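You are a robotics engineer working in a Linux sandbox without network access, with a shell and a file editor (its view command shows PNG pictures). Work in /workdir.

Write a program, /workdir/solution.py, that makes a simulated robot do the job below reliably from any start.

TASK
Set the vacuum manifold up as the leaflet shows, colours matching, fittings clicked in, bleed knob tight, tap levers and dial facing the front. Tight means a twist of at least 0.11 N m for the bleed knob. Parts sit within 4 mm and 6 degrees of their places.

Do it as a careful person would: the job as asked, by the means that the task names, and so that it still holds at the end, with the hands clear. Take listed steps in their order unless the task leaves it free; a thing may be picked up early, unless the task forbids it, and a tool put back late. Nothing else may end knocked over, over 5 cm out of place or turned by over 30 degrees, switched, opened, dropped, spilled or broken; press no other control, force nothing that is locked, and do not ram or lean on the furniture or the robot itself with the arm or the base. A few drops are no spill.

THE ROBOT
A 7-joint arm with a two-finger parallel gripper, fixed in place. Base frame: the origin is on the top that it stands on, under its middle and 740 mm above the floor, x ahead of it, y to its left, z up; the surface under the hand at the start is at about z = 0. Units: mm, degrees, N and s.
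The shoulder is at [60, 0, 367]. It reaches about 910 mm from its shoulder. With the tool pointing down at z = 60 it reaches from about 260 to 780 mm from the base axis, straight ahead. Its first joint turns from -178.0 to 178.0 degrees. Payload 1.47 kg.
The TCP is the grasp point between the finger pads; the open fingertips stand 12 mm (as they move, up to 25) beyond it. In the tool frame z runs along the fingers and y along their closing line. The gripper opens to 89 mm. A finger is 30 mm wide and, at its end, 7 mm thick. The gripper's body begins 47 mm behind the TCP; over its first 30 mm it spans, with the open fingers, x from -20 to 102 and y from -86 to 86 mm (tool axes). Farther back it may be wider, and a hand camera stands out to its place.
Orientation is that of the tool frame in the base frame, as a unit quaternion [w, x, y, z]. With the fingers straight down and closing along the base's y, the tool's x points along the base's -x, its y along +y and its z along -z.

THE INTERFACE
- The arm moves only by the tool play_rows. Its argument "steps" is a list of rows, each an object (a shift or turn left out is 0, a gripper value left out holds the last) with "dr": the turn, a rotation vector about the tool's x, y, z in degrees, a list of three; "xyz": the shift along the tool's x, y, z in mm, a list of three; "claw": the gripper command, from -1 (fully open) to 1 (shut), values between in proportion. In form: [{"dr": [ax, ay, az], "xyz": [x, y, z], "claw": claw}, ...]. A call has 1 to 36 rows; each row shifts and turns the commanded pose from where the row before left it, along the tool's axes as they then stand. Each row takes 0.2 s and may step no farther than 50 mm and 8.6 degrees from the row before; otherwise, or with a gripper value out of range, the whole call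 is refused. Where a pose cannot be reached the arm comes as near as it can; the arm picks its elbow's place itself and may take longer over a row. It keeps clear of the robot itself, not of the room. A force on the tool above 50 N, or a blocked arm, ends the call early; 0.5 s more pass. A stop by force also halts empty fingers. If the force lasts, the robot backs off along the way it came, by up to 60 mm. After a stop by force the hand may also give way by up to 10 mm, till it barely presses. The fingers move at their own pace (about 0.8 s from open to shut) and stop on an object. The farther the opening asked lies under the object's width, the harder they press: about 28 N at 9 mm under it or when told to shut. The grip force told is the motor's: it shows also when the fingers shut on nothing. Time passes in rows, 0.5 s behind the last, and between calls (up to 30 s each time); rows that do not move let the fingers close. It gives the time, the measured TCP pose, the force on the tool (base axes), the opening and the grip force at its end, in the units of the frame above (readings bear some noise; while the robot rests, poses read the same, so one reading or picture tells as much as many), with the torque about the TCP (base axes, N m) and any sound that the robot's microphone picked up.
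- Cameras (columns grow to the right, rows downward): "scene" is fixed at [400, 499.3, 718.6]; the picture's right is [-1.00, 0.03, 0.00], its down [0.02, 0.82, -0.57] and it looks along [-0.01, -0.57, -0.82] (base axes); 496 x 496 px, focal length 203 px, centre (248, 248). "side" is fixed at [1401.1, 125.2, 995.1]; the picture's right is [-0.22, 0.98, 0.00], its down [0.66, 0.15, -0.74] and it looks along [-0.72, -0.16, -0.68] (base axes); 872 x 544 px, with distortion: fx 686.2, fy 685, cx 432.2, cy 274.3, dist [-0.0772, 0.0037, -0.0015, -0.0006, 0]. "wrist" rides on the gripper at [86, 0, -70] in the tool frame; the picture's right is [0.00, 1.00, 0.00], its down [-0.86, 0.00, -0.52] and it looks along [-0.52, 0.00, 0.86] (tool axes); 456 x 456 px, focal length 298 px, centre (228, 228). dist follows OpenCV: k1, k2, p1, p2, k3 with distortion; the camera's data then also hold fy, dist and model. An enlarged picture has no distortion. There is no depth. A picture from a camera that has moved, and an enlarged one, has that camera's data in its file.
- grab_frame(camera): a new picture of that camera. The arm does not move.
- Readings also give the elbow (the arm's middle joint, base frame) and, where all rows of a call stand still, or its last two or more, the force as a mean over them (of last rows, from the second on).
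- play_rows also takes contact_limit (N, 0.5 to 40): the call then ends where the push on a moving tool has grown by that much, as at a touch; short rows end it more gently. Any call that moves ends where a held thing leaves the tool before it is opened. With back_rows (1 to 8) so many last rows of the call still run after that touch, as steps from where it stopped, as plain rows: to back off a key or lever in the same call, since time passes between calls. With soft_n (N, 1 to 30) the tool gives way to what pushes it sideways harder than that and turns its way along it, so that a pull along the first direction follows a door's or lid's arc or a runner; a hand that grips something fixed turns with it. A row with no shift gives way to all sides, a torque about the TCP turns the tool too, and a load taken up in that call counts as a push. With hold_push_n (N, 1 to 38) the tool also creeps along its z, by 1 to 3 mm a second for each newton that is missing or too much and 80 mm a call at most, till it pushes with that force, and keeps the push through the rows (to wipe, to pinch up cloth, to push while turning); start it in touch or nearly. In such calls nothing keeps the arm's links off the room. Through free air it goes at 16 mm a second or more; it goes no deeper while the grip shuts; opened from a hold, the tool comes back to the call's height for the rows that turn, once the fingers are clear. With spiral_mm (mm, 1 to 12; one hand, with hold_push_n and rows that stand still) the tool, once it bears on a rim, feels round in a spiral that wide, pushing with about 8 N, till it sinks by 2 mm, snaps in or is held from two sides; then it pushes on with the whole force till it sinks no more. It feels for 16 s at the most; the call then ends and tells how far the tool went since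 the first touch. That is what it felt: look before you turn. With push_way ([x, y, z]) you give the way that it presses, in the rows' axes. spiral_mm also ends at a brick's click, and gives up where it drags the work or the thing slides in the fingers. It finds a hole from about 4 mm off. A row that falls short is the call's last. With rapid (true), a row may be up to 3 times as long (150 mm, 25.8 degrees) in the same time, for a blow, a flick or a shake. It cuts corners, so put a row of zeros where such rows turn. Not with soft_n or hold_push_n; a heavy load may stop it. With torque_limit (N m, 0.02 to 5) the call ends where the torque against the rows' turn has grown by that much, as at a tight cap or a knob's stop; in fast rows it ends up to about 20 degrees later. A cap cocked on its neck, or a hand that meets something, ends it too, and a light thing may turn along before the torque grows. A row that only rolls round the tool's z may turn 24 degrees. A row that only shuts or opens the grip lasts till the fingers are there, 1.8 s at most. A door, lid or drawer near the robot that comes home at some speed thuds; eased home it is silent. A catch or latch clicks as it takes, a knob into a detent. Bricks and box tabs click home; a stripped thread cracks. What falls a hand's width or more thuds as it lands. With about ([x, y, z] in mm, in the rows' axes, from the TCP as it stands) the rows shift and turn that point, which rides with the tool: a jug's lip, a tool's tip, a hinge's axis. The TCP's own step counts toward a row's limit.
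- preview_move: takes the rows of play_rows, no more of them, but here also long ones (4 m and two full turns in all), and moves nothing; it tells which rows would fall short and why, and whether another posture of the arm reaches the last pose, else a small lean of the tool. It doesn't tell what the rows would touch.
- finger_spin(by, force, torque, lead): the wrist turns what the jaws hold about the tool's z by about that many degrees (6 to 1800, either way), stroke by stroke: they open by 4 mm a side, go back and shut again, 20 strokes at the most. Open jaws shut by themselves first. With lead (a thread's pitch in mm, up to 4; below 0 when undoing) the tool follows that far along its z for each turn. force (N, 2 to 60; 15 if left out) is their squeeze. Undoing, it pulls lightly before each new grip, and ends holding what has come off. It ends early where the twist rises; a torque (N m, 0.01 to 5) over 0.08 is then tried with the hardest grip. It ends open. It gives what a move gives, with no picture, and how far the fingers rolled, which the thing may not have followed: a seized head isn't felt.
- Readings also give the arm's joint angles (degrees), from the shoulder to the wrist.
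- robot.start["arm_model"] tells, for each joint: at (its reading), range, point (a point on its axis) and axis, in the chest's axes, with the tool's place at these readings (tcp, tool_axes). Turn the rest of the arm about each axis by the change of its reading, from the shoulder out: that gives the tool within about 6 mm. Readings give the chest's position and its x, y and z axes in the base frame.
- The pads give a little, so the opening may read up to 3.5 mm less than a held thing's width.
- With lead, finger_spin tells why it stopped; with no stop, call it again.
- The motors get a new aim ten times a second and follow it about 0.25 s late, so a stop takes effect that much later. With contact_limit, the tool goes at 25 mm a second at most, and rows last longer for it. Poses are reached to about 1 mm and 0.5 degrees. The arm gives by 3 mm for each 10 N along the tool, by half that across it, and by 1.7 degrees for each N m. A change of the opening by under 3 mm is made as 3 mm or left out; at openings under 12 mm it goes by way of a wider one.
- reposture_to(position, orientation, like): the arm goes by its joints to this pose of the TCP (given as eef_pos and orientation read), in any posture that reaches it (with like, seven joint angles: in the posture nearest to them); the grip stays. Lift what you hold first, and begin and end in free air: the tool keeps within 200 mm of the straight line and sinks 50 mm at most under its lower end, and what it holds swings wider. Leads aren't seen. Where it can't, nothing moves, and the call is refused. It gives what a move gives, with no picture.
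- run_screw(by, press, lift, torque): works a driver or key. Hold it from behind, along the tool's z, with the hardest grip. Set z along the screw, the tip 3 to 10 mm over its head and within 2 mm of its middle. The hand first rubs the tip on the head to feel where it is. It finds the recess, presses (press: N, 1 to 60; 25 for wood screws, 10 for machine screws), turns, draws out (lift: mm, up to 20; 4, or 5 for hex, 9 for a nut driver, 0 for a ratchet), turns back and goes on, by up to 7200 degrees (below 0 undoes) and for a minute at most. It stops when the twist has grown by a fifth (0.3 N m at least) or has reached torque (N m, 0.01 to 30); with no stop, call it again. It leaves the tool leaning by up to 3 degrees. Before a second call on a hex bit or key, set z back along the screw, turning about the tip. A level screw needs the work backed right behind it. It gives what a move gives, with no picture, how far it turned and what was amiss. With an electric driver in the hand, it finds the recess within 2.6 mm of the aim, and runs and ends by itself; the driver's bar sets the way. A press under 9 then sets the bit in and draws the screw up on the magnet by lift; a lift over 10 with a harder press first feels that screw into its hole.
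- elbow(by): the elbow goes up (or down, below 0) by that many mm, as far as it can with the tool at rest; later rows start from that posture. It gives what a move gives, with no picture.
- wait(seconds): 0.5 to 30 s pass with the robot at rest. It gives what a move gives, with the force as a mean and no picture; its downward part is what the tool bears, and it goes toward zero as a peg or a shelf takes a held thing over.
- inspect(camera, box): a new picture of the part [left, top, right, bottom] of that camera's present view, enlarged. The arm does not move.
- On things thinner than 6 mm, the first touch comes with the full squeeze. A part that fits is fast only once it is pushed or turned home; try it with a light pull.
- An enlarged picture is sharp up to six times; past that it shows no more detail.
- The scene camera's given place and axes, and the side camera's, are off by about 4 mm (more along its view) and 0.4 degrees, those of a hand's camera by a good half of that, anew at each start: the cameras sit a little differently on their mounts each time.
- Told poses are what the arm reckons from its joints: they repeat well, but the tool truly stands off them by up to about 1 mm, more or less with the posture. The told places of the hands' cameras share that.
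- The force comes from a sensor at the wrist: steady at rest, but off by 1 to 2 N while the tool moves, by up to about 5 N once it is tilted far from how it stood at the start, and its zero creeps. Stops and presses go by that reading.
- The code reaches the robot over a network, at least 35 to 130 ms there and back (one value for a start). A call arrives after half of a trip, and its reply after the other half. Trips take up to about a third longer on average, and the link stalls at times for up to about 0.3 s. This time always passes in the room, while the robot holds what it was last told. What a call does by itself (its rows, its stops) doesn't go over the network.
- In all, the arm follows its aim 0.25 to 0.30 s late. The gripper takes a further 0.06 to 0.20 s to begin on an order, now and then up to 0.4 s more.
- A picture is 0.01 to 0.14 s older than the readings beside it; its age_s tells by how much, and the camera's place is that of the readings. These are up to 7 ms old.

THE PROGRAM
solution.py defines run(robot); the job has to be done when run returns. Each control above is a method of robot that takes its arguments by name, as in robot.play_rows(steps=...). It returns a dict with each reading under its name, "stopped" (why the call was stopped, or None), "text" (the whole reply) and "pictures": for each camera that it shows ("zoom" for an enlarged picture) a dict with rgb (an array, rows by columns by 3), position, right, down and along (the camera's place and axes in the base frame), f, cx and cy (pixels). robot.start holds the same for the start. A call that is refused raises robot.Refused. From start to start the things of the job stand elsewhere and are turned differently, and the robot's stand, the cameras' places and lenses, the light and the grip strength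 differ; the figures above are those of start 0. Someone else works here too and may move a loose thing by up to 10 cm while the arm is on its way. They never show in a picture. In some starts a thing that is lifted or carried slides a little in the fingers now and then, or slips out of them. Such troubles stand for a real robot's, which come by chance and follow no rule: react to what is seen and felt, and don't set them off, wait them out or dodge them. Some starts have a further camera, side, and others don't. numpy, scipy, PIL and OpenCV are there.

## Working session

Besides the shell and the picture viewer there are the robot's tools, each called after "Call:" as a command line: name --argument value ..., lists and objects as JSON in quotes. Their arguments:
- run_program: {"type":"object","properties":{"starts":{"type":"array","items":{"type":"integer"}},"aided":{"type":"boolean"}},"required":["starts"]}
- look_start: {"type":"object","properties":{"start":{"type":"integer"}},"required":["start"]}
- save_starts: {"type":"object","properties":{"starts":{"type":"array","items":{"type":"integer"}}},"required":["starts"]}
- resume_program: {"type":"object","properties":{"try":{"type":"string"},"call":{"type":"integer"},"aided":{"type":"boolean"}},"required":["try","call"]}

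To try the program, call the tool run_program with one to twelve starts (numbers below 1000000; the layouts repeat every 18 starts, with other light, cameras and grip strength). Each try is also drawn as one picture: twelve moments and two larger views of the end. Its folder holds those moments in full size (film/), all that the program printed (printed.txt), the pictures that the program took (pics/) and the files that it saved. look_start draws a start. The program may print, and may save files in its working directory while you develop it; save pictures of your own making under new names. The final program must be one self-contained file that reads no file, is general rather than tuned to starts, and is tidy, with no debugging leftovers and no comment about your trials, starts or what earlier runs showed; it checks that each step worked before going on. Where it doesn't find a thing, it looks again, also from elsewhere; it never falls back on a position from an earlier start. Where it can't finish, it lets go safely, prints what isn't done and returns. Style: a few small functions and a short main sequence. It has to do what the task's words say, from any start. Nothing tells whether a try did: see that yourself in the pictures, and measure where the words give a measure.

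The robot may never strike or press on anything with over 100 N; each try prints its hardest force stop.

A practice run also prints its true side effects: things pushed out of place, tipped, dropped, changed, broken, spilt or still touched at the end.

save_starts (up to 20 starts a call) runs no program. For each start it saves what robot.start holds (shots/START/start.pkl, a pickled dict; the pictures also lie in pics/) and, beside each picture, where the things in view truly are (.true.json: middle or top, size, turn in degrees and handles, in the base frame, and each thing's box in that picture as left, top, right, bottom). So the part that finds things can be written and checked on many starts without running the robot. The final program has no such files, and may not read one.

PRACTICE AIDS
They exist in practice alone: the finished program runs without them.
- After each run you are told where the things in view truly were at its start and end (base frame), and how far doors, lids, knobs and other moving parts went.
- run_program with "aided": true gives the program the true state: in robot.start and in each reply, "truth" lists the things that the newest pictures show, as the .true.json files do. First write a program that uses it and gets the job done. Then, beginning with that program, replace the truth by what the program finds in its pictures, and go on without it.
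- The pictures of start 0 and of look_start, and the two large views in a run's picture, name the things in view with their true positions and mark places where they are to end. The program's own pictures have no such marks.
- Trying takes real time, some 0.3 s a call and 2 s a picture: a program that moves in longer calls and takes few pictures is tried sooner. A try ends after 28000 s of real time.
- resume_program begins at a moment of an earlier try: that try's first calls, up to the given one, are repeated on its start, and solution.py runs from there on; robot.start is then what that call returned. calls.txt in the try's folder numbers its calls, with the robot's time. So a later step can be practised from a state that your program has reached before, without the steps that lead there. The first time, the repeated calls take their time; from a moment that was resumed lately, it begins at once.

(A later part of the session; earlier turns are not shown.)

```bash
cd /workdir; cat src/c_vision.py
```

```text
# ---------------------------------------------------------------- pictures

MATCH = 50
BY_FINGER, BY_PLATE = 1, 2


def ramp(value, low, high):
    return np.clip((value - low) / (high - low), 0, 1)


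def chroma(rgb):
    return np.log((rgb[..., [0, 2]] + 6) / (rgb[..., [1]] + 6))


def bench_tint(rgb):
    """The chroma of the pale green bench, against which all other colours are judged."""
    pixels = rgb.reshape(-1, 3).astype(np.float32)
    tints = chroma(pixels[pixels[:, 1] > 90])
    greenness = -tints.sum(1)
    likely = tints[(greenness > 0.14) & (greenness < 0.45) & (np.abs(tints).max(1) < 0.35)]
    return np.median(likely, axis=0) if len(likely) > 0.05 * len(pixels) else None


def levelled(rgb, tint):
    """The picture with its brightness scaled so that the bench is at 170."""
    rgb = rgb.astype(np.float32)
    bench = rgb[..., 1][(np.abs(chroma(rgb) - tint).max(-1) < 0.05) & (rgb[..., 1] > 60)]
    return rgb * (np.clip(170 / np.median(bench), 0.7, 1.6) if bench.size > 0.01 * rgb.size else 1)


def surround(light, scale):
    """The brightness with every dark spot filled in that is under 50 mm long, given the pixels per mm."""
    small = cv2.resize(light, None, fx=0.5 / scale, fy=0.5 / scale, interpolation=cv2.INTER_AREA)
    filled = []
    for angle in range(0, 180, 10):
        end = np.round(12 * turn(Z, angle)[:2, 0]).astype(int)
        line = cv2.line(np.zeros((25, 25), np.uint8), (12 - end).tolist(), (12 + end).tolist(), 1)
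        filled.append(cv2.erode(cv2.dilate(small, line | line[::-1, ::-1]), line | line[::-1, ::-1]))
    return cv2.resize(cv2.erode(np.min(filled, axis=0), np.ones((3, 3))), light.shape[::-1])


def paint_maps(rgb, tint, scale):
    """For each paint, how well each pixel matches it, in whole numbers from 0 to MATCH."""
    smooth = cv2.GaussianBlur(rgb, (0, 0), 0.7)
    a, b = np.moveaxis(chroma(smooth) - np.float32(tint), -1, 0)
    light = smooth.max(-1) / 170
    lit = ramp(light, 0.15, 0.25)
    maps = {"red": ramp(a, 0.35, 0.6) * ramp(b, -0.55, -0.35) * lit,
            "yellow": ramp(-b, 0.12, 0.35) * ramp(a, 0.02, 0.14) * ramp(a + 0.6 * b, 0.45, 0.25) * lit,
            "green": ramp(-a, 0.12, 0.28) * ramp(b, 0.1, 0) * lit,
            "blue": ramp(b, 0.17, 0.3) * lit}
    plain = 1 - np.maximum.reduce(list(maps.values()))
    grey = plain * ramp(a, 0.05, 0.11)
    maps.update(metal=grey * ramp(light, 0.3, 0.45), white=grey * ramp(light, 0.6, 0.9),
                black=plain * ramp(light, 0.66, 0.48), hole=ramp(light, 1.25, 0.5),
                spot=plain * ramp(light / (surround(light, scale) + 0.01), 0.95, 0.8) * ramp(a, 0.02, 0.07),
                dark=np.maximum(grey, plain * ramp(light, 0.4, 0.3)) * np.clip(-5 * np.log(light + 0.1), 0, 5),
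                clear=plain, bench=plain * ramp(a, 0.11, 0.05) * ramp(light, 0.2, 0.3))
    maps.update(sheet=1 - maps["bench"], mirror=np.maximum(maps["metal"], 0.35))
    return {paint: np.uint8(MATCH * match + 0.5) for paint, match in maps.items()}


def lookup(image, pixels):
    pixels = np.float32(pixels)
    return cv2.remap(image, pixels[..., 0], pixels[..., 1], cv2.INTER_LINEAR, borderMode=cv2.BORDER_REPLICATE)


def disc(width):
    return cv2.getStructuringElement(cv2.MORPH_ELLIPSE, (int(width) | 1,) * 2)


def fill(image, outline, value):
    cv2.fillConvexPoly(image, np.int32(np.round(np.clip(outline, -5000, 5000) * 16)), value, shift=4)


class View:
    """A picture of the wrist camera, with the place it was taken from."""

    def __init__(self, rgb, f, centre, tool, lens, opening, tint):
        self.rgb, self.f, self.centre = rgb, f, np.asarray(centre) - 0.5
        self.tool, self.opening, self.size = tool, opening, rgb.shape[:2]
        self.set_lens(lens)
        self.colour_blind = False
        self.paints = paint_maps(rgb, tint, max(0.5, f / self.eye[2]))
        self.hidden = np.zeros(self.size, np.uint8)
        self.hide(CLOUDS["plate"], BY_PLATE)
        for (xs, ys, zs), side in itertools.product(hand_boxes(opening)[:4], (1, -1)):
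            finger = block("any", xs + (-1, 1), side * (ys + (0, 1)), zs + (0, 1))
            self.hide(apply(tool, finger.rings.reshape(-1, 3)), BY_FINGER)

    def hide(self, points, by):
        pixels = self.project(points[(points - self.eye) @ self.pose[:3, 2] > 20])
        if len(pixels) > 2:
            fill(self.hidden, cv2.convexHull(np.float32(pixels)), by)

    def match(self, paint, pixels):
        return np.float32(lookup(self.paints[paint], pixels)) / MATCH

    def set_lens(self, lens):
        self.pose = self.tool @ lens
        self.eye = self.pose[:3, 3]

    def project(self, points):
        local = (points - self.eye) @ self.pose[:3, :3]
        return self.centre + self.f * local[..., :2] / np.maximum(local[..., 2:], 5)

    def rays(self, pixels):
        flat = (np.asarray(pixels, float) - self.centre) / self.f
        return flat @ self.pose[:3, :2].T + self.pose[:3, 2]

    def at_height(self, pixels, z):
        rays = self.rays(pixels)
        return self.eye + rays * (z - self.eye[2]) / np.minimum(rays[..., 2:], -0.05)

    def scale(self, point):
        """Pixels per mm at a point."""
        return self.f / max((point - self.eye) @ self.pose[:3, 2], 5)

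    def shows(self, points, margin=2):
        pixels = self.project(points)
        inside = ((pixels > margin) & (pixels < np.array(self.size[::-1]) - margin - 1)).all(-1)
        u, v = np.where(inside[:, None], pixels, 0).round().astype(int).T
        between_fingers = np.abs((points - self.tool[:3, 3]) @ self.tool[:3, 1]) < self.opening / 2 + 2
        return inside & np.choose(self.hidden[v, u], (True, between_fingers, points[:, 2] > PLATE_TOP))


def draw(thing, view):
    """The thing's solids as seen: (paint, outline in the picture, the same in space), the farthest first."""
    drawn = []
    for solid in SHAPES[thing.kind]:
        if solid.paint != "glass":
            points = apply(thing.pose, solid.rings.reshape(-1, 3))
            pixels = view.project(points)
            hull = cv2.convexHull(np.float32(pixels), returnPoints=False)[:, 0]
            order = (solid.layer, -np.linalg.norm(points.mean(0) - view.eye))
            drawn.append((order, thing.paint(solid.paint), pixels[hull], points[hull]))
    return [item[1:] for item in sorted(drawn, key=lambda item: item[0])]


def silhouettes(things, view):
    mask = np.zeros(view.size, np.uint8)
    for thing in things:
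        for _, outline, _ in draw(thing, view):
            fill(mask, outline, 1)
    return mask


def likeness(thing, view):
    """How well the picture bears out the thing at its pose, from 0 to 1, and what share of the thing it shows."""
    drawn = draw(thing, view)
    shown = view.shows(np.concatenate([points for _, _, points in drawn])).mean()
    if shown < 0.3:
        return 0, 0
    rim = max(2, int(2.5 * view.scale(thing.pose[:3, 3])))
    pixels = np.concatenate([outline for _, outline, _ in drawn])
    low = np.maximum(pixels.min(0).astype(int) - rim - 1, 0)
    high = np.minimum(pixels.max(0).astype(int) + rim + 2, view.size[::-1])
    crop = np.s_[low[1]:high[1], low[0]:high[0]]
    paints = ["", *dict.fromkeys(paint for paint, _, _ in drawn)]
    labels = np.zeros((high - low)[::-1], np.uint8)
    for paint, outline, _ in drawn:
        fill(labels, outline - low, paints.index(paint))
    clear = (view.hidden[crop] == 0) | (np.linalg.norm(thing.middle() - view.tool[:3, 3]) < 45)
    scores, weights = [], []
    for index, paint in enumerate(paints):
        area = (labels == index) & clear
        if paint in ("", "any", "clear", "shiny", "hole") or area.sum() < 12:
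            continue
        match = view.paints[paint][crop] / MATCH
        score = np.minimum(match[area], 1).mean()
        if paint == thing.paint(SIGNS.get(thing.kind, [""])[0]):
            around = (cv2.dilate(np.uint8(area), np.ones((2 * rim + 1,) * 2)) > 0) & ~area & clear
            around &= ~np.isin(paints, ("any", "clear"))[labels]
            score -= 0.7 * match[around].sum() / max(around.sum(), 1)
        scores.append(max(score, 0.05))
        weights.append(area.sum() ** 0.25)
    return (np.exp(np.average(np.log(scores), weights=weights)), shown) if scores else (0, 0)


def ranked(scored):
    return sorted(scored, key=lambda item: -item[0])


def likeness_in(thing, views):
    """The likeness in paints and edges over several pictures, where those that agree count the most."""
    scores, shares = np.reshape([likeness(thing, view) for view in views], (-1, 2)).T.astype(float)
    for index in np.flatnonzero(scores):
        scores[index] = np.sqrt(scores[index] * edge_support(thing, views[index]))
    return np.sqrt(scores ** 2 @ shares / max(shares.sum(), 0.8))


def outline_samples(thing, view):
    """Points on the thing's visible paint borders: in space, in the picture, outward normals, paints within."""
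    drawn = draw(thing, view)
    labels = np.zeros(view.size, np.float32)
    for index, (_, outline, _) in enumerate(drawn):
        fill(labels, outline, index + 1)
    paints = np.array([""] + [paint for paint, _, _ in drawn])
    for index, (paint, outline, points) in enumerate(drawn):
        sides = np.roll(outline, -1, 0) - outline
        lengths = np.linalg.norm(sides, axis=1)
        ends = np.r_[0, np.cumsum(lengths)]
        if paint == "any" or ends[-1] < 10:
            continue
        at = np.arange(1, ends[-1], max(2.5, ends[-1] / 110))
        side = np.searchsorted(ends, at) - 1
        share = ((at - ends[side]) / lengths[side])[:, None]
        spots = points[side] * (1 - share) + np.roll(points, -1, 0)[side] * share
        pixels = view.project(spots)
        normals = unit(sides[side][:, ::-1] * (1, -1))
        normals *= np.sign(((pixels - outline.mean(0)) * normals).sum(1))[:, None]
        within, beyond = (labels[tuple(np.clip(pixels + k * normals, 0, np.array(view.size[::-1]) - 1)
                                       .round().astype(int).T[::-1])].astype(int) for k in (-2, 2))
        keep = (within == index + 1) & (paints[beyond] != paint) & (beyond <= index) & view.shows(spots, 4)
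        keep &= (paint != "clear") | (beyond > 0)
        if keep.any():
            yield spots[keep], pixels[keep], normals[keep], paint


def find_edges(thing, view, reach):
    """Points of the thing, and for each the plane through the camera in which its edge is seen, with a weight."""
    if not view.shows(thing.cloud()[::20]).any():
        return np.zeros((0, 7))
    scale = view.scale(thing.middle())
    steps = np.arange(-int(reach * scale) - 7, int(reach * scale) + 7.1, 0.5)
    found = [np.zeros((0, 7))]
    for spots, pixels, normals, paint in outline_samples(thing, view):
        line = pixels[:, None] + steps[:, None] * normals[:, None]
        drop = (np.full(line.shape[:2], 0.3) if paint == "shiny" else
                -gaussian_filter1d(view.match(paint, line), 4, axis=1, order=1) * 10)
        colours = lookup(view.rgb, line)
        if view.colour_blind:
            drop, colours = np.maximum(drop, 0.35), 26 * np.sqrt(colours)
        slope = np.linalg.norm(gaussian_filter1d(colours, 1.6, axis=1, order=1), axis=2)
        nearness = np.exp(-0.5 * (steps / (reach * scale + 1.5)) ** 2)
        peaks = (slope >= np.roll(slope, 1, 1)) & (slope >= np.roll(slope, -1, 1))
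        merit = peaks * np.maximum(drop, 0) * np.sqrt(slope) * nearness
        rows, best = np.arange(len(line)), merit[:, 1:-1].argmax(1) + 1
        before, top, after = (slope[rows, best + k] for k in (-1, 0, 1))
        offset = steps[best] + 0.25 * np.clip((after - before) / (2 * top - before - after + 1e-6), -1, 1)
        edge = pixels + offset[:, None] * normals
        planes = unit(np.cross(view.rays(edge), view.rays(edge + normals[:, ::-1] * (1, -1))))
        weight = ramp(drop[rows, best], 0.1, 0.5) * ramp(top, 1, 4) * (np.abs(offset) < reach * scale + 2.5)
        found.append(np.c_[spots, planes, weight])
    return np.concatenate(found)


def edge_support(thing, view, tolerance=0.7):
    """The share of the thing's outlines that has an edge of the picture on it."""
    edges = find_edges(thing, view, 0.8)
    gaps = ((edges[:, :3] - view.eye) * edges[:, 3:6]).sum(1) / (tolerance + 0.7 / view.scale(thing.middle()))
    return np.minimum(2 * edges[:, 6], 1) @ np.exp(-0.5 * gaps ** 2) / (len(edges) + 1)


ON_BENCH = (10, 10, 0.05, 0.02, 0.02, 15)


def fit(thing, views, leeway=ON_BENCH, axes=np.eye(3), reaches=(5, 3, 1.5, 0.8), lens=None, lens_leeway=(1,) * 6):
    """The thing, moved till its edges match the pictures; leeway is how far it may be off along and about axes.

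    With a lens (the camera's pose on the hand), that is fitted too, turning about the fingertips, and changed in place.
    """
    pivot, start = frame(axes, thing.middle()), thing.pose
    first_lens, tips = None if lens is None else lens.copy(), apply(inv(CAMERA), (0, 0, 5))
    leeway = np.r_[leeway, lens_leeway]
    change = np.zeros(12)
    for reach in reaches:
        rows = []
        for view in views:
            edges = find_edges(thing, view, reach)
            spots, planes, weight = edges[:, :3], edges[:, 3:6], edges[:, 6]
            noise = 0.05 + 0.4 / view.scale(thing.middle())
            slopes = [np.c_[planes @ at[:3, :3], np.radians(np.cross(spots - at[:3, 3], planes) @ at[:3, :3])]
                      for at in (pivot, view.pose @ shift(tips))]
            rows.append(np.c_[slopes[0], -slopes[1] * (lens is not None), ((spots - view.eye) * planes).sum(1),
                              np.full(len(edges), noise), weight * min(1, 60 / (weight.sum() + 1))])
        rows = np.concatenate(rows)
        slopes, (gaps, noise, weight) = rows[:, :12], rows[:, 12:].T
        step = np.zeros(12)
        for spread in (reach, reach / 2, reach / 4, reach / 8):
            trust = weight / noise ** 2 / (1 + ((gaps + slopes @ step) / (noise + spread / 2)) ** 2) ** 2
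            step = -np.linalg.solve((slopes.T * trust) @ slopes + np.diag(leeway ** -2.0),
                                    (slopes.T * trust) @ gaps + change / leeway ** 2)
        change += step
        thing = thing.at(pivot @ twist(change[:6]) @ inv(pivot) @ start)
        if lens is not None:
            lens[:] = first_lens @ about(tips, twist(change[6:]))
            for view in views:
                view.set_lens(lens)
    return thing


def fit_in_hand(thing, view):
    """The held thing as the picture shows it: where it was taken, unless it has clearly slid or turned on the pads."""
    view.colour_blind = True
    pads, options = view.tool @ shift(0, 0, 13), []
    firm = fit(thing, [view], (0.1, 0.05, 0.1, 0.05, 0.05, 0.05), pads[:3, :3], (1.5, 0.8))
    for angle, aside in itertools.product(range(-18, 19, 6), (-4, 0, 4)):
        slid = thing.at(shift(aside * view.pose[:3, 1]) @ pads @ turn(Y, angle) @ inv(pads) @ thing.pose)
        slid = fit(slid, [view], (1, 0.05, 1, 0.3, 2, 0.5), pads[:3, :3], (3, 1.5, 0.8))
        change = untwist(inv(pads) @ slid.pose @ inv(thing.pose) @ pads) / (5, 5, 5, 10, 10, 10)
        options.append((edge_support(slid, view, 0.25) - 0.02 * change @ change, slid))
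    merit, slid = ranked(options)[0]
    return slid if merit > 1.1 * edge_support(firm, view, 0.25) + 0.02 else thing


def patches(thing, view, known):
    """Middle and long direction, in the picture, of each patch that could be the thing's telltale one."""
    paint, _, (least, most), _ = SIGNS[thing.kind]
    mask = np.uint8((view.paints[thing.paint(paint)] > MATCH / 2) & (known == 0) & (view.hidden == 0))
    scale = view.f / view.eye[2]
    if paint == "spot":
        mask = np.uint8(cv2.blur(np.float32(mask), (int(22 * scale) + 1,) * 2) > 0.3)
    elif paint == "white":
        mask = cv2.morphologyEx(cv2.medianBlur(mask, 5), cv2.MORPH_OPEN, disc(4 * scale))
    elif thing.kind == "tap":
        mask = cv2.morphologyEx(mask, cv2.MORPH_CLOSE, disc(10 * scale))
    for contour in cv2.findContours(mask, cv2.RETR_EXTERNAL, cv2.CHAIN_APPROX_NONE)[0]:
        if len(contour) > 11:
            flat = np.float32(view.at_height(contour[:, 0], 20)[:, :2])
            moments = cv2.moments(cv2.convexHull(flat))
            if least < moments["m00"] < most:
                middle = np.array([moments["m10"] / moments["m00"], moments["m01"] / moments["m00"], 20])
                yield view.project(middle), heading((moments["mu20"] - moments["mu02"], 2 * moments["mu11"])) / 2


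def guesses(thing, view, known):
    """Poses in which the thing would account for a patch in the picture."""
    _, sign, _, rests = SIGNS[thing.kind]
    for pixel, direction in patches(thing, view, known):
        for rest in rests:
            upright = abs(rest[2, 2]) > 0.99
            if thing.kind in ("vial", "knob", "carrier") and upright:
                count = 1
            elif thing.kind in ("lid", "gauge", "knob") or (thing.kind == "tap" and upright):
                count = 60 if thing.kind == "lid" else 18
            else:
                count = 2
            spot = view.at_height(pixel, apply(rest, sign)[2])
            turned = [turn(Z, direction + k * 360 / count) @ rest for k in range(count)]
            slides = range(-48, 49, 12) if thing.kind == "carrier" else [0]
            yield [shift(spot - apply(pose, sign)) @ pose @ shift(x, 0, 0) for pose in turned for x in slides]


def resting_fit(thing, views, reaches=(5, 3, 1.5, 0.8)):
    """Fits a thing that rests somewhere; one that lies on its side may also have rolled, or be propped up."""
    if abs(thing.pose[2, 2]) > 0.99:
        return fit(thing, views, reaches=reaches)
    axes = turn(Z, heading(thing.pose[:3, 2]))[:3, :3]
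    roll = 15 if thing.kind == "tap" else 0.02
    if len(views) > 1:
        propped = fit(thing, views, (10, 10, 3, roll, 6, 15), axes, reaches)
        if abs(propped.pose[2, 2] - thing.pose[2, 2]) > 0.07:
            thing = thing.at(raised(propped.pose, -propped.cloud()[:, 2].min() - 0.5))
    return fit(thing, views, (10, 10, 0.05, roll, 0.05, 15), axes, reaches)


def alike(thing, other):
    change = untwist(inv(thing.pose) @ other.pose)
    return np.abs(change / (4, 4, 4, 15, 15, 360 if thing.kind in ROUND else 15)).max() < 1


def sightings(thing, views, others, allowed=lambda thing: True):
    """The likeliest poses of the thing in the pictures, apart from the other things, as (likeness, thing)."""
    found = []
    for view in views:
        for poses in guesses(thing, view, silhouettes(others, view)):
            options = [thing.at(pose) for pose in poses]
            if allowed(options[0]):
                judges = views if len(views) < 3 else [view]
                for _, option in ranked((sum(likeness(o, v)[0] for v in judges), o) for o in options)[:2]:
                    option = resting_fit(option, judges, (5, 2.5))
                    found.append((likeness_in(option, judges), option))
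    distinct = []
    for score, option in ranked(found):
        if score > 0.3 and not any(alike(option, other) for other in distinct):
            distinct.append(option)
    fitted = [resting_fit(option, views) for option in distinct[:10] + [thing] * (thing.pose is not None)]
    return ranked((likeness_in(option, views), option) for option in fitted)
```

```bash
cd /workdir; cat src/e_room.py src/f_station.py
```

```text
# ---------------------------------------------------------------- keeping clear

CORNERS = np.array(list(itertools.product((0, 1), repeat=3)))


def hand_floor(pose, opening):
    """The height of the hand's lowest point."""
    corners = hand_boxes(opening)[:, np.arange(3), CORNERS].reshape(-1, 3)
    return pose[2, 3] + (corners[:, [0, 2]] @ pose[2, [0, 2]] - np.abs(corners[:, 1] * pose[2, 1])).min()


def hand_gap(pose, opening, points, most=6):
    """The least distance between the hand and the points, up to most; below 0 where they are inside it."""
    local = np.float32(pose[:3, :3].T) @ (points.T - np.float32(pose[:3, 3:]))
    local[1] = np.abs(local[1])
    for boxes in np.split(hand_boxes(opening), (2, 5, 7, 9)):
        low, high = np.float32(boxes[:, :, :1].min(0) - most), np.float32(boxes[:, :, 1:].max(0) + most)
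        near = local[:, ((local > low) & (local < high)).all(0)]
        if near.size:
            beyond = np.maximum(boxes[:, :, :1] - near, near - boxes[:, :, 1:])
            most = min(most, (np.linalg.norm(np.maximum(beyond, 0), axis=1) + np.minimum(beyond.max(1), 0)).min())
        if most < 0:
            break
    return most


def overlap(thing, other):
    """Whether one of two things has its middle within the other's bounds."""
    for a, b in ((thing, other), (other, thing)):
        middle = apply(inv(b.pose), a.middle())
        if ((middle > CLOUDS[b.kind].min(0) - 2) & (middle < CLOUDS[b.kind].max(0) + 2)).all():
            return True
    return False


class Clutter:
    """A map of whatever else stands on the bench: low where it is grey like the racks, else up to a vial's height."""

    LEVELS = {RACK_TOP: (4, 11, RACK_TOP), 35: (28, 35), 55: (45, 60)}

    def __init__(self, origin):
        self.cells = apply(origin, np.stack(np.meshgrid(np.arange(-440, 560, 2), np.arange(-380, 280, 2), 0), -1)[:, :, 0])
        self.taken = {level: np.zeros(self.cells.shape[:2], bool) for level in self.LEVELS}

    def update(self, views, known):
        masks = [cv2.dilate(silhouettes(known, view), disc(6 * view.f / view.eye[2])) for view in views]
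        for level, taken in self.taken.items():
            seen, strange, free = np.zeros((3, *taken.shape), bool)
            for view, mask in zip(views, masks):
                pixels = view.project(self.cells + level * Z)
                shown = view.shows(self.cells.reshape(-1, 3) + level * Z).reshape(taken.shape)
                lower = ("bench", "metal", "black") if level > RACK_TOP else ("bench",)
                clear = sum(view.match(paint, pixels) for paint in lower) > 0.5
                seen |= shown
                free |= shown & clear
                strange |= shown & (lookup(mask, pixels) == 0)
            taken[seen] = cv2.morphologyEx(np.uint8(strange & ~free), cv2.MORPH_OPEN, np.ones((3, 3)))[seen]

    def points(self):
        return [self.cells[taken] + z * Z for level, taken in self.taken.items() for z in self.LEVELS[level]]


class Room:
    """The obstacles around the hand, as points."""

    def __init__(self, arm, things, clutter=(), tried=()):
        self.arm, self.tried = arm, tried
        self.points = np.concatenate([thing.cloud() for thing in things] + list(clutter))
        self.barred = np.r_[self.points, CLOUDS["keep-out"]]
        self.tree = cKDTree(self.points)
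        self.nearby, self.costs = {}, {}

    def around(self, pose):
        cell = tuple(np.round(apply(pose, (0, 0, -120)) / 40))
        if cell not in self.nearby:
            near = np.linalg.norm(self.barred - 40 * np.array(cell), axis=1) < 240
            self.nearby[cell] = np.asfortranarray(self.barred[near], np.float32)
        return self.nearby[cell]

    def gap(self, pose, opening, most=6):
        return hand_gap(pose, opening, self.around(pose), most)

    def distance(self, points, most):
        return min(self.tree.query(points, distance_upper_bound=most)[0].min(), most)

    def arm_fits(self, joints):
        _, points, _ = self.arm.reckon(joints)
        links = np.r_[np.linspace(points[1], points[3], 5)[2:], np.linspace(points[3], points[4], 7), points[6:]]
        return self.distance(links, 80) >= 80 and links[:, 2].min() > 80

    def posture(self, pose, near=None):
        joints = self.arm.posture(pose, near)
        return joints if joints is not None and self.arm_fits(joints) else None

    def passes(self, joints, opening, load):
        """Whether the arm, with the load's points in its hand, is well clear of everything on the bench."""
        pose = self.arm.reckon(joints)[0]
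        carried = apply(pose, load)
        return (min(hand_floor(pose, opening), carried[:, 2].min()) > 84 and self.gap(pose, opening, 12) >= 12
                and self.distance(carried, 12) >= 12 and self.arm_fits(joints))

    def way_out(self, opening, load):
        """The nearest pose, level with the hand, from which its load can be lifted past the robot's plate."""
        plate = SHAPES["keep-out"][0].rings[0, :, :2]
        for distance, angle in itertools.product(range(0, 130, 10), range(0, 360, 30)):
            way = [shift(k * turn(Z, angle)[:3, 0]) @ self.arm.pose for k in range(0, distance + 1, 5)]
            footprint = apply(way[-1], load)[:, :2]
            if not ((footprint > plate.min(0)) & (footprint < plate.max(0))).all(1).any():
                poses = way[1:] + [raised(way[-1], height) for height in range(10, 100, 10)]
                if not distance or all(self.gap(pose, opening) > 0.5 and self.distance(apply(pose, load), 3) >= 3
                                       and self.posture(pose, self.arm.joints) is not None for pose in poses):
                    return way[-1]
        raise Setback("there is no way out from under the robot's plate")

    def route(self, goal, opening, load, near):
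        """The lowest way up, across and down to a pose: the pose to rise to, and the posture to go down from."""
        last = self.arm.posture(goal, near)
        for height in (100, 130, 160, 200, 250, 300, 360, 420) if last is not None else ():
            up, over = (raised(pose, max(0, height - pose[2, 3])) for pose in (self.arm.pose, goal))
            first, last_over = self.arm.posture(up, self.arm.joints), self.arm.posture(over, last)
            if last_over is not None and (first is not None or height <= self.arm.pose[2, 3]):
                first = self.arm.joints if first is None or height <= self.arm.pose[2, 3] else first
                way = np.linspace(first, last_over, int(np.abs(last_over - first).max() / 3) + 2)
                if all(self.passes(joints, opening, load) for joints in way):
                    return up, last_over
        raise Setback("there is no clear way to go")

# ---------------------------------------------------------------- the station as seen

FRAME = 456
SURE = 0.5


class Station:
    """The arm, its camera, what is known of the things, and the part that the hand holds."""

    def __init__(self, robot):
        self.arm = Arm(robot)
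        self.lens, self.tint = CAMERA.copy(), None
        self.focal = robot.start["pictures"]["wrist"]["f"]
        self.manifold, self.leaflet = Thing("manifold"), Thing("leaflet")
        self.parts = [Thing("carrier"), *(Thing("vial", c) for c in COLOURS), Thing("lid"), Thing("knob"),
                      Thing("nipple"), Thing("gauge"), *(Thing(k, c) for k in ("tap", "cartridge") for c in COLOURS)]
        self.things = [Thing("stand", pose=np.eye(4)), self.manifold, self.leaflet, *self.parts, Thing("plate", pose=np.eye(4))]
        self.held = self.grasp = self.taken_from = self.clutter = None
        self.tried = []

    def part(self, kind, colour=""):
        return next(part for part in self.parts if part.kind == kind and part.colour in ("", colour))

    def known(self, *without):
        return [thing for thing in self.things if thing.pose is not None and thing not in (*without, self.held)]

    def room(self, *without):
        return Room(self.arm, self.known(*without))

    def cluttered_room(self, *without):
        return Room(self.arm, self.known(*without), self.clutter.points(), self.tried)

    def check_hold(self):
        """Makes sure that the held part is still between the fingers, and notes where that is."""
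        if abs(self.arm.width - self.grasp.width + 1) > 3.5:
            part, self.held = self.held, None
            part.pose = shift(self.arm.pose[:3, 3] * (1, 1, 0) - part.middle() * (1, 1, 0) - part.cloud()[:, 2].min() * Z) @ part.pose
            raise Setback(f"the fingers are {self.arm.width} mm apart and do not hold the {part}")
        self.held.pose = self.arm.pose @ inv(self.grasp.tool)

    def load(self, sways=(0,)):
        """The held part's points in the tool frame, with these turns on the pads."""
        points = apply(inv(self.grasp.tool), CLOUDS[self.held.kind][::5]) if self.held else np.zeros((1, 3))
        return np.concatenate([apply(about((0, 0, 13), turn(Y, angle)), points) for angle in sways])

    def travel(self, goal, above=0):
        """Takes the hand to a pose, or to so much above it, over everything and then straight down."""
        near, goal = self.arm.posture(goal), raised(goal, above)
        up, over = self.room().route(goal, self.arm.width, self.load((0, 12, -12)), near)
        if up[2, 3] > self.arm.pose[2, 3] + 1:
            self.arm.move(up)
        self.arm.sweep(over)
        if self.arm.pose[2, 3] > goal[2, 3] + 3:
            self.arm.move(goal)

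    def photograph(self, *boxes):
        """One view from an enlarged picture of a box, or from those of the four quarters of the frame."""
        self.arm.call("wait", seconds=0.5)
        shots = [self.arm.robot.inspect(camera="wrist", box=[int(b) for b in box])["pictures"]["zoom"] for box in boxes]
        if self.tint is None:
            self.tint = bench_tint(shots[0]["rgb"])
        tint = np.array((-0.12, -0.15)) if self.tint is None else self.tint
        tiles = [levelled(shot["rgb"], tint) for shot in shots]
        rgb = tiles[0] if len(tiles) == 1 else np.vstack([np.hstack(tiles[:2]), np.hstack(tiles[2:])])
        shot = shots[0]
        tool = frame(np.transpose([shot["right"], shot["down"], shot["along"]]), shot["position"]) @ inv(CAMERA)
        self.arm.align(tool)
        return View(rgb, shot["f"], (shot["cx"], shot["cy"]), tool, self.lens, self.arm.width, tint)

    def wide_view(self):
        half = FRAME // 2
        return self.photograph(*[(x, y, x + half, y + half) for y in (0, half) for x in (0, half)])

    def close_view(self, points, margin=10):
        """A view enlarged so that it just shows these points and so many mm around them."""
        local = apply(inv(self.arm.pose @ self.lens), np.reshape(points, (-1, 3)))
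        pixels = np.clip(FRAME / 2 + self.focal * local[:, :2] / np.maximum(local[:, 2:], 20), 0, FRAME)
        size = int(np.clip(np.ptp(pixels, axis=0).max() + 2 * margin * self.focal / local[:, 2].mean(), 76, FRAME))
        corner = np.clip((pixels.min(0) + pixels.max(0) - size) / 2, 0, FRAME - size).astype(int)
        return self.photograph((*corner, *(corner + size)))

    def aim_camera(self, point, distance, slant=0, toward=0, yaws=range(0, 360, 30)):
        """Points the camera at a point, from above or slanted toward a heading, by the shortest move."""
        room, options = self.room(), []
        for yaw in yaws:
            camera = (shift(point) @ turn(turn(Z, toward)[:3, 1], slant) @ turn(Z, yaw) @ turn(X, 180)
                      @ shift(0, 0, -distance) @ turn(X, -8))
            pose = camera @ inv(self.lens)
            joints = room.posture(pose)
            if joints is not None and room.passes(joints, self.arm.width, self.load()):
                options.append((np.abs(joints - self.arm.joints) @ (1, 1, 1, 1, 1, 1, 0.4) + abs(joints[4]), pose))
        for _, pose in sorted(options, key=lambda option: option[0]):
            with suppress(Setback):
                self.travel(pose)
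                return True
        return False

    def find_manifold(self):
        self.arm.open_to(FULLY_OPEN)
        start = heading(self.arm.pose[:3, 3] - self.arm.shoulder)
        for offset, radius in itertools.product((0, 45, -45, 90, -90), (480, 600)):
            spot = self.arm.shoulder * (1, 1, 0) + radius * turn(Z, start + offset)[:3, 0]
            if self.aim_camera(spot, 600, yaws=[start + offset - 90]):
                for score, found in sightings(self.manifold, [self.wide_view()], []):
                    if score > SURE:
                        self.manifold.pose = found.pose
                        self.leaflet.pose = found.pose @ shift(0, 135, 0)
                        return
        raise Setback("the manifold is nowhere to be seen")

    def calibrate(self):
        """Fits the camera's place on the hand to the fingers, and its aim to the manifold as seen from several sides."""
        view = self.wide_view()
        view.hidden[:] = 0
        fit(Thing("fingers", pose=view.tool), [view], (0.01,) * 6, reaches=(6, 4, 2, 1, 0.6, 0.6),
            lens=self.lens, lens_leeway=(2, 2, 4, 0.01, 0.01, 0.3))
        bar = apply(self.manifold.pose, (0, BAR_Y, BAR_TOP))
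        front = heading(-self.manifold.pose[:3, 1])
        out = heading(bar - self.arm.shoulder) - 90
        views = []
        for yaw, distance, slant in ((0, 420, 0), (-130, 230, 10), (-60, 330, 15), (50, 230, 10), (130, 330, 15)):
            if self.aim_camera(bar, distance, slant, front, [out + yaw]):
                views.append(self.close_view(apply(self.manifold.pose, [(-130, -86, 0), (130, -86, 0)]), 25))
        lens = self.lens.copy()
        found = fit(self.manifold, views, reaches=(8, 5, 3, 2, 1.5, 1, 1), lens=lens,
                    lens_leeway=(0.02, 0.02, 0.05, 0.1, 0.1, 0.03))
        if len(views) < 3 or likeness_in(found, views) < SURE:
            raise Setback("the manifold is not where it seemed to be")
        self.manifold.pose, self.lens = found.pose, lens

    def belongs(self, thing):
        """Whether a thing lies at this station; the bench goes on to others with parts of their own."""
        x, y, _ = apply(inv(self.manifold.pose), thing.middle())
        return (-460 if thing.kind in LARGE else -340) < x < 580 and -420 < y < 340

    def identify(self, parts, views):
        """Looks for these parts in the pictures, giving each patch to the likeliest; returns those found."""
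        placed = []
        for group in ([p for p in parts if p.kind in (*LARGE, "cartridge")], parts):
            others = [thing for thing in self.known() if thing not in parts or thing in placed]
            rivals = [thing for thing in others if thing in self.parts and thing.kind not in LARGE]
            for score, found, part in ranked((*sighting, part) for part in group if part not in placed
                                             for sighting in sightings(part, views, others, self.belongs)):
                if score > SURE and part not in placed and not any(overlap(found, other) for other in placed + rivals):
                    part.pose = found.pose
                    placed.append(part)
                    note_score(part, score)
        return placed

    def survey(self):
        """Looks the station over from above."""
        spots = ((-250, -40), (-30, -170), (190, -170), (370, -40), (200, 60), (-20, 60))
        return [self.wide_view() for x, y in spots if self.aim_camera(apply(self.manifold.pose, (x, y, 0)), 430)]

    def look_over(self, point, radius, headings=(0, 180, 270, 90, 315, 225, 45, 135), slant=17):
        """Two slanted views of a spot, from sides where nothing stands in the way."""
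        room, views, used = self.room(), [], []
        for toward in np.add(headings, heading(self.manifold.pose[:3, 0])):
            sight = point + np.outer(np.arange(80, 200, 5), turn(turn(Z, toward)[:3, 1], slant)[:3, 2])
            if (len(views) < 2 and all(abs(wrap(toward - other)) > 80 for other in used)
                    and room.distance(sight, 12) >= 12 and self.aim_camera(point, 160 + radius, slant, toward)):
                views.append(self.close_view(point, radius))
                used.append(toward)
        if not views and self.aim_camera(point, 200 + radius):
            views.append(self.close_view(point, radius))
        return views

    def examine(self, part):
        """Finds just how a loose part lies, near where it is thought to be; returns the views of it, if it is there."""
        for _ in range(3 if part.pose is not None else 0):
            before = part.middle()
            views = self.look_over(before, 160 if part.kind in LARGE else 105)
            if not self.identify([part], views):
                break
            if np.linalg.norm(part.middle() - before) < 25:
                self.clutter.update(views, self.known())
                return views
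        return []

    def search(self, part):
        """Looks for a part all over the station, starting where it was last; returns the views of it."""
        spots = list(apply(self.manifold.pose, [(x, y, 0) for x in range(-280, 500, 180) for y in (-200, 50)]))
        if part.pose is not None:
            last = part.middle()
            spots = [last] + sorted(spots, key=lambda spot: np.linalg.norm(spot - last))
        for spot in spots:
            part.pose = None
            if self.aim_camera(spot, 420 if part.kind in LARGE else 340) and self.identify([part], [self.wide_view()]):
                if views := self.examine(part):
                    return views
        part.pose = None
        raise Setback(f"the {part} is nowhere to be seen")

    def take_stock(self):
        """Finds the manifold, the leaflet, the parts and whatever else is in the way."""
        self.find_manifold()
        self.calibrate()
        views = self.survey()
        self.leaflet.pose = fit(self.leaflet, views, (40, 30, 0.05, 0.02, 0.02, 5),
                                reaches=(70, 50, 30, 20, 10, 5, 2)).pose
        self.identify(self.parts, views)
        self.clutter = Clutter(self.manifold.pose)
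        self.clutter.update(views, self.known())
        note_stock(self, views)
        return True
```

```bash
cd /workdir; cat src/g_plan.py src/h_seats.py
```

```text
# ---------------------------------------------------------------- choosing grasps

# Where a part may be held: a cost, the spot between the pads, the width there, and the closing line (None: any).
HOLDS = {
    "carrier": [(0, (0, 0, 64), 16, None)],
    "lid": [*((abs(x) / 25, (x, 0, 28.5), 58, Y) for x in (0, 25, -25, 45, -45, 60, -60)),
            *((6, (x, 0, 40), 13.5, X) for x in (36, -36))],
    "vial": [(0, (0, 0, 52), 18.6, None), (0.5, (0, 0, 36), 18.6, None), (2, (0, 0, 30), 61, Z)],
    "knob": [(0, (0, 0, 23), 27.6, None)],
    "nipple": [(0, (0, 0, 22), 16, None), (0, (0, 0, 39.5), 9, None), (0.5, (0, 0, 42), 9, None), (2, (0, 0, 23), 47, Z)],
    "gauge": [(0, (0, 0, 42), 40, X), *((1, (0, 0, 40), 40, turn(Y, angle)[:3, 0]) for angle in (30, -30)),
              (2, (0, 0, 30), 61, Z)],
    "tap": [(-1, (0, -4.7, 16), 22, Y), (0, (0, -4.7, 20), 22, Y), (2, (0, 0, 29), 12.6, None), (2, (0, -8, 17), 14.6, X),
            (2, (0, 0, 17.3), 35.5, Z), (2.5, (0, 0, 32), 12.6, None), (4, (0, -18.3, 16), 14.6, X)],
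    "cartridge": [(0, (0, 0, 50), 17.4, None), (0, (0, 0, 38), 17.4, None), (2, (0, 0, 36.5), 74, Z)],
}
TILTS = (0, 8, 15, 30, 38, 45, 52, 60)
# How a part may be put down on the bench.
ASIDE = {"carrier": standing(0), "lid": standing(0), "vial": standing(0), "knob": [lying(3.1, lean=54), lying(13.4)],
         "nipple": [lying(8)], "gauge": [lying(11, -90)], "cartridge": [lying(8.8)],
         "tap": [lying(6.3, spin) for spin in (0, 90, 180)]}
RISES = (0, 8, 18, 35, 60)
# How far each finger may stand off a part that it goes past, with a cost.
TAKING, LEAVING = ((0, 7), (0.5, 4), (1.5, 2.5)), ((0, 5), (0.3, 3))
NO_WAY = (np.inf, None, None)


@dataclass
class Grasp:
    """The tool's pose on a part, the width held, the openings to take and to leave it with, and the pose before any slip."""
    tool: np.ndarray
    width: float
    wide: float = 0
    leave: float = 0
    first: np.ndarray = None


def slant(pose):
    return angle_between(pose[:3, 2], -Z)


def closing_lines(line, up):
    """The directions in which the fingers may close for a hold, on a thing that rests with this side up."""
    if line is None and abs(up[2]) > 0.98:
        lines = [turn(Z, angle)[:3, 0] for angle in range(0, 180, 15)]
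    elif line is None:
        lines = [apply(turn(Z, lean), unit(np.cross(Z, up))) for lean in (0, 10, -10, 18, -18)]
    else:
        lines = [apply(turn(up, skew), line) for skew in ((0, 8, -8) if line is Z else (0,)) if abs(line @ up) < 0.3]
    return lines + [-y for y in lines]


def grasps(thing):
    """The ways to hold a thing as it rests now, with a cost for holding it by the pads' edge or with a slanted hand."""
    up = thing.pose[2, :3]
    for cost, spot, width, line in HOLDS[thing.kind]:
        for y, tilt in itertools.product(closing_lines(line, up), {*TILTS, *(-tilt for tilt in TILTS)}):
            z = turn(y, tilt)[:3, :3] @ unit(y * (y @ up) - up)
            asides = (0, 6, 10, 12) if abs(tilt) > 20 else (0,) if up[2] > 0.98 else (0, 4, -4, 10, -10)
            for aside in np.copysign(1, tilt) * np.array(asides):
                tips = frame(np.c_[np.cross(y, z), y, z], spot) @ shift(aside, 0, -fingertip(width))
                deepest = (min(hand_floor(thing.pose @ tips, width + more) for more in (0, 6)) - 1.3) / -(z @ up)
                for depth in {min(11, deepest), min(6, deepest)}:
                    tool = tips @ shift(0, 0, depth)
                    if depth > 2.5 and hand_gap(tool, width, CLOUDS[thing.kind], 1) > -0.5:
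                        yield (cost + (tilt / 45) ** 2 + 3 * abs(y @ up) + (11 - depth) / 6 + abs(aside) / 20,
                               Grasp(tool, width))


def clearance(room, thing, grasp, spares):
    """The cost of going down onto a thing or up from it, and the opening that goes past everything best."""
    pose, options = thing.pose @ grasp.tool, [NO_WAY[:2]]
    shut = room.gap(pose, grasp.width) * (hand_floor(pose, grasp.width) > 0.8)
    for cost, spare in spares:
        opening = min(grasp.width + 2 * spare, FULLY_OPEN)
        gap = shut * (hand_floor(pose, opening) > 0.8)
        for rise in RISES:
            if gap > 0.5:
                gap = min(gap, room.gap(raised(pose, rise), opening))
                gap *= hand_gap(inv(thing.pose) @ raised(pose, rise), opening, CLOUDS[thing.kind], 1) > 0.5
        if gap > 0.5:
            options.append((cost + 3 / gap - 0.5, opening))
        if gap == shut:
            break
    return min(options)


def access(room, thing, grasp, spares):
    """The cost of having the hand on a thing, for want of room or of reach, and the opening to come or go with."""
    pose = thing.pose @ grasp.tool
    key = spares, grasp.width, np.int32(np.round(pose * (20, 20, 20, 1))).tobytes()
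    if key not in room.costs:
        cost, opening = clearance(room, thing, grasp, spares)
        joints = room.posture(pose) if opening else None
        if joints is None or room.posture(raised(pose, 112), joints) is None:
            room.costs[key] = NO_WAY[:2]
        else:
            failures = sum(np.abs(untwist(inv(pose) @ failed)).max() < 20 for failed in room.tried)
            room.costs[key] = cost + 3 * failures + (joints[4] / 120) ** 2 + (joints[6] / 400) ** 2, opening
    return room.costs[key]


def slant_costs(places, grasp):
    """The places' own costs, plus one for the slant at which the hand would stand there."""
    tools = np.array([pose for _, pose in places]) @ grasp.tool
    slants = np.degrees(np.arccos(np.clip(-tools[:, 2, 2], -1, 1)))
    possible = (slants < 64) & (np.abs(tools[:, 2, 1]) < 0.35)
    return np.where(possible, [cost for cost, _ in places] + (slants / 45) ** 2, np.inf)


def best_place(room, thing, grasp, places, most=12):
    """The cheapest of the places (cost, pose) to leave a held thing at: its cost, the opening there, and its pose."""
    costs, best = slant_costs(places, grasp), NO_WAY
    for k in np.argsort(costs):
        if costs[k] + 0.25 < min(most, best[0]):
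            cost, opening = access(room, thing.at(places[k][1]), grasp, LEAVING)
            if costs[k] + cost < min(most, best[0]):
                best = costs[k] + cost, opening, places[k][1]
    return best


def plan_transfer(room, thing, places, most=12):
    """The cheapest way to take a thing to one of the places: its cost, the grasp and the place."""
    best = NO_WAY
    for least, cost, grasp in sorted(((cost + slant_costs(places, grasp).min(), cost, grasp)
                                      for cost, grasp in grasps(thing)), key=lambda option: option[0]):
        if least + 0.25 < min(most, best[0]):
            taking, wide = access(room, thing, grasp, TAKING)
            leaving, leave, place = best_place(room, thing, grasp, places, min(most, best[0]) - cost - taking)
            if leave:
                best = cost + taking + leaving, Grasp(grasp.tool, grasp.width, wide, leave), place
    return best


def free_spots(room, manifold, size):
    """Places on the bench, apart from each other, with the most room around them and in the easiest reach."""
    spots = apply(manifold.pose, [(x, y, 0) for x in range(-300, 440, 15) for y in range(-280, 110, 15)])
    space = cKDTree(room.points[room.points[:, 2] < 120, :2]).query(spots[:, :2])[0] - size
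    merit = np.minimum(space, 70) - np.abs(np.linalg.norm(spots[:, :2] - room.arm.shoulder[:2], axis=1) - 470) / 5
    merit[space < 0] = -np.inf
    while np.isfinite(merit.max()):
        spot = spots[merit.argmax()]
        merit[np.linalg.norm(spots - spot, axis=1) < 70] = -np.inf
        yield spot


def squared(thing):
    """The thing as the fingers will set it when they shut: a tap on its side rolls till its lever is upright or level."""
    up = thing.pose[2, :3]
    if thing.kind != "tap" or abs(up[2]) > 0.9:
        return thing
    return thing.at(thing.pose @ turn(Z, (heading(up) + 45) % 90 - 45))


def stops(room, manifold, thing, places):
    """The poses on the bench from which a thing could be taken to one of the places, each with the cost of that."""
    spots = list(itertools.islice(free_spots(room, manifold, 30), 4))
    for rest in ASIDE[thing.kind]:
        onward = sorted(((cost + best_place(room, thing, grasp, places)[0], grasp)
                         for cost, grasp in grasps(thing.at(rest)) if cost < 4 - 3.8 * rest[2, 2]),
                        key=lambda option: option[0])
        for spot, yaw in itertools.product(spots, range(0, 360, 30)):
            moved, least = thing.at(turn(Z, yaw) @ rest), 12
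            moved.pose = shift((spot - moved.middle()) * (1, 1, 0)) @ moved.pose
            for cost, grasp in onward if room.distance(moved.cloud(), 12) >= 12 else ():
                if cost + 0.5 < least:
                    least = min(least, cost + access(room, moved, grasp, TAKING)[0])
            if least < 12:
                yield least, moved.pose


def plan_detour(room, manifold, thing, places, most):
    """The cheapest way to put a thing down somewhere from where it can then be taken to one of the places."""
    options = list(stops(room, manifold, thing, places))
    return plan_transfer(room, thing, options, most) if options else NO_WAY

# ---------------------------------------------------------------- where the parts belong

# For each kind: what takes it, the height of its foot there when it is home, and how far the foot is then sunk in.
SEATS = {
    "carrier": ("manifold", TANK_FLOOR, TANK_RIM - TANK_FLOOR),
    "vial": ("carrier", 4, 28),
    "lid": ("manifold", TANK_RIM - 21, 21),
    "knob": ("manifold", BAR_TOP - 7, 7),
    "nipple": ("manifold", BAR_TOP - 12, 12),
    "gauge": ("manifold", BAR_TOP - 11, 11),
    "tap": ("lid", 43 - 8, 8),
    "cartridge": ("tap", 35 - 8, 8),
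}
DROP_IN = ("carrier", "vial", "lid")
# The parts that have to face the front: how far down the fingertips go to turn them, and the width there.
FLATS = {"gauge": ((0, 0, 50), 22), "tap": ((0, -4.7, 12), 22)}


def host(station, part):
    kind = SEATS[part.kind][0]
    return station.manifold if kind == "manifold" else station.part(kind, part.colour)


def seat(station, part):
    """The part's pose when it is home."""
    base = host(station, part)
    x, y = (BAR_X[part.kind], BAR_Y) if part.kind in BAR_X else (0, 0)
    if part.kind in ("vial", "tap"):
        x = PORT_X[part.colour]
    pose = base.pose if base is station.manifold or base.done else seat(station, base)
    return pose @ shift(x, y, SEATS[part.kind][1])


def places(station, part):
    """The poses in which to put the part in, with a cost where it would have to be turned afterwards."""
    angles = {"lid": [0], "carrier": [0, 180]}.get(part.kind, range(0, 360, 15))
    return [(5 * (angle != 0 and part.kind in FLATS), seat(station, part) @ turn(Z, angle)) for angle in angles]


def offset(station, part):
    """How far the part is from its seat: along x, y and z, and about them."""
    return untwist(inv(seat(station, part)) @ part.pose)


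def azimuth(station, part):
    return heading((inv(seat(station, part)) @ part.pose)[:3, 0])


def in_hole(station, part):
    return part.pose is not None and (np.abs(offset(station, part)[:3]) < (5, 5, 9)).all()


def move_with_fittings(station, thing, pose):
    for part in station.parts:
        if host(station, part) is thing and in_hole(station, part):
            move_with_fittings(station, part, pose @ inv(thing.pose) @ part.pose)
    thing.pose = pose


def follow_manifold(station):
    """Looks for the manifold around its last place."""
    manifold = station.manifold
    if station.aim_camera(apply(manifold.pose, (0, BAR_Y, 0)), 520):
        for score, found in sightings(manifold, [station.wide_view()], [])[:1]:
            if score > SURE:
                move_with_fittings(station, manifold, found.pose)


def sight_hole(station, part):
    """Measures where the part's hole is now: the lid and the carrier have play, and the manifold stands loose."""
    base = station.part("lid") if part.kind == "cartridge" else host(station, part)
    hole = apply(seat(station, part), (0, 0, SEATS[part.kind][2]))
    if part.kind in LARGE:
        hole = apply(base.pose, (0, BAR_Y, BAR_TOP))
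    station.arm.open_to(FULLY_OPEN)
    views = station.look_over(hole, 85, (0, 180, 270, 90), 10)
    found = fit(base, views, (3, 3, 0.05, 0.02, 0.02, 1), reaches=(8, 5, 3, 1.5, 0.8)) if views else base
    note_host(station, base, found, views)
    if likeness_in(found, views) < 0.35:
        follow_manifold(station)
        raise Setback(f"the {base} is not where it was")
    move_with_fittings(station, base, found.pose)


def look_at_seat(station, part):
    """Looks for the part in its hole, and notes just how it stands; returns the views of it, if it is there."""
    home = part.at(seat(station, part))
    station.arm.open_to(FULLY_OPEN)
    sides = ((0, 180, 270, 90), 10) if part.kind in DROP_IN else ((225, 315, 270, 180, 0), 40)
    views = station.look_over(home.middle(), 140 if part.kind in LARGE else 60, *sides)
    for view in views:
        view.colour_blind = part.kind not in DROP_IN
    angles = range(0, 360, 15 if part.kind in FLATS else 360)
    if part.kind == "gauge" and in_hole(station, part):
        angles = azimuth(station, part) + np.arange(-45, 46, 15)
    options = [home.at(raised(home.pose, 4 * (not part.done and part.kind not in DROP_IN)) @ turn(Z, angle))
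               for angle in angles]
    lean = 0.3 if part.kind in LARGE else 3
    leeway = (4, 4, 3, lean, lean, 2 if part.kind in LARGE else 8 if part.kind in FLATS else 0.1)
    fitted = [fit(option, views, leeway) for _, option in ranked((likeness_in(o, views), o) for o in options)[:3] if views]
    for score, found in ranked((likeness_in(option, views), option) for option in fitted)[:1]:
        note_seen(station, part, found, views)
        if score > 0.42:
            part.pose = found.pose
            return views
    return []
```

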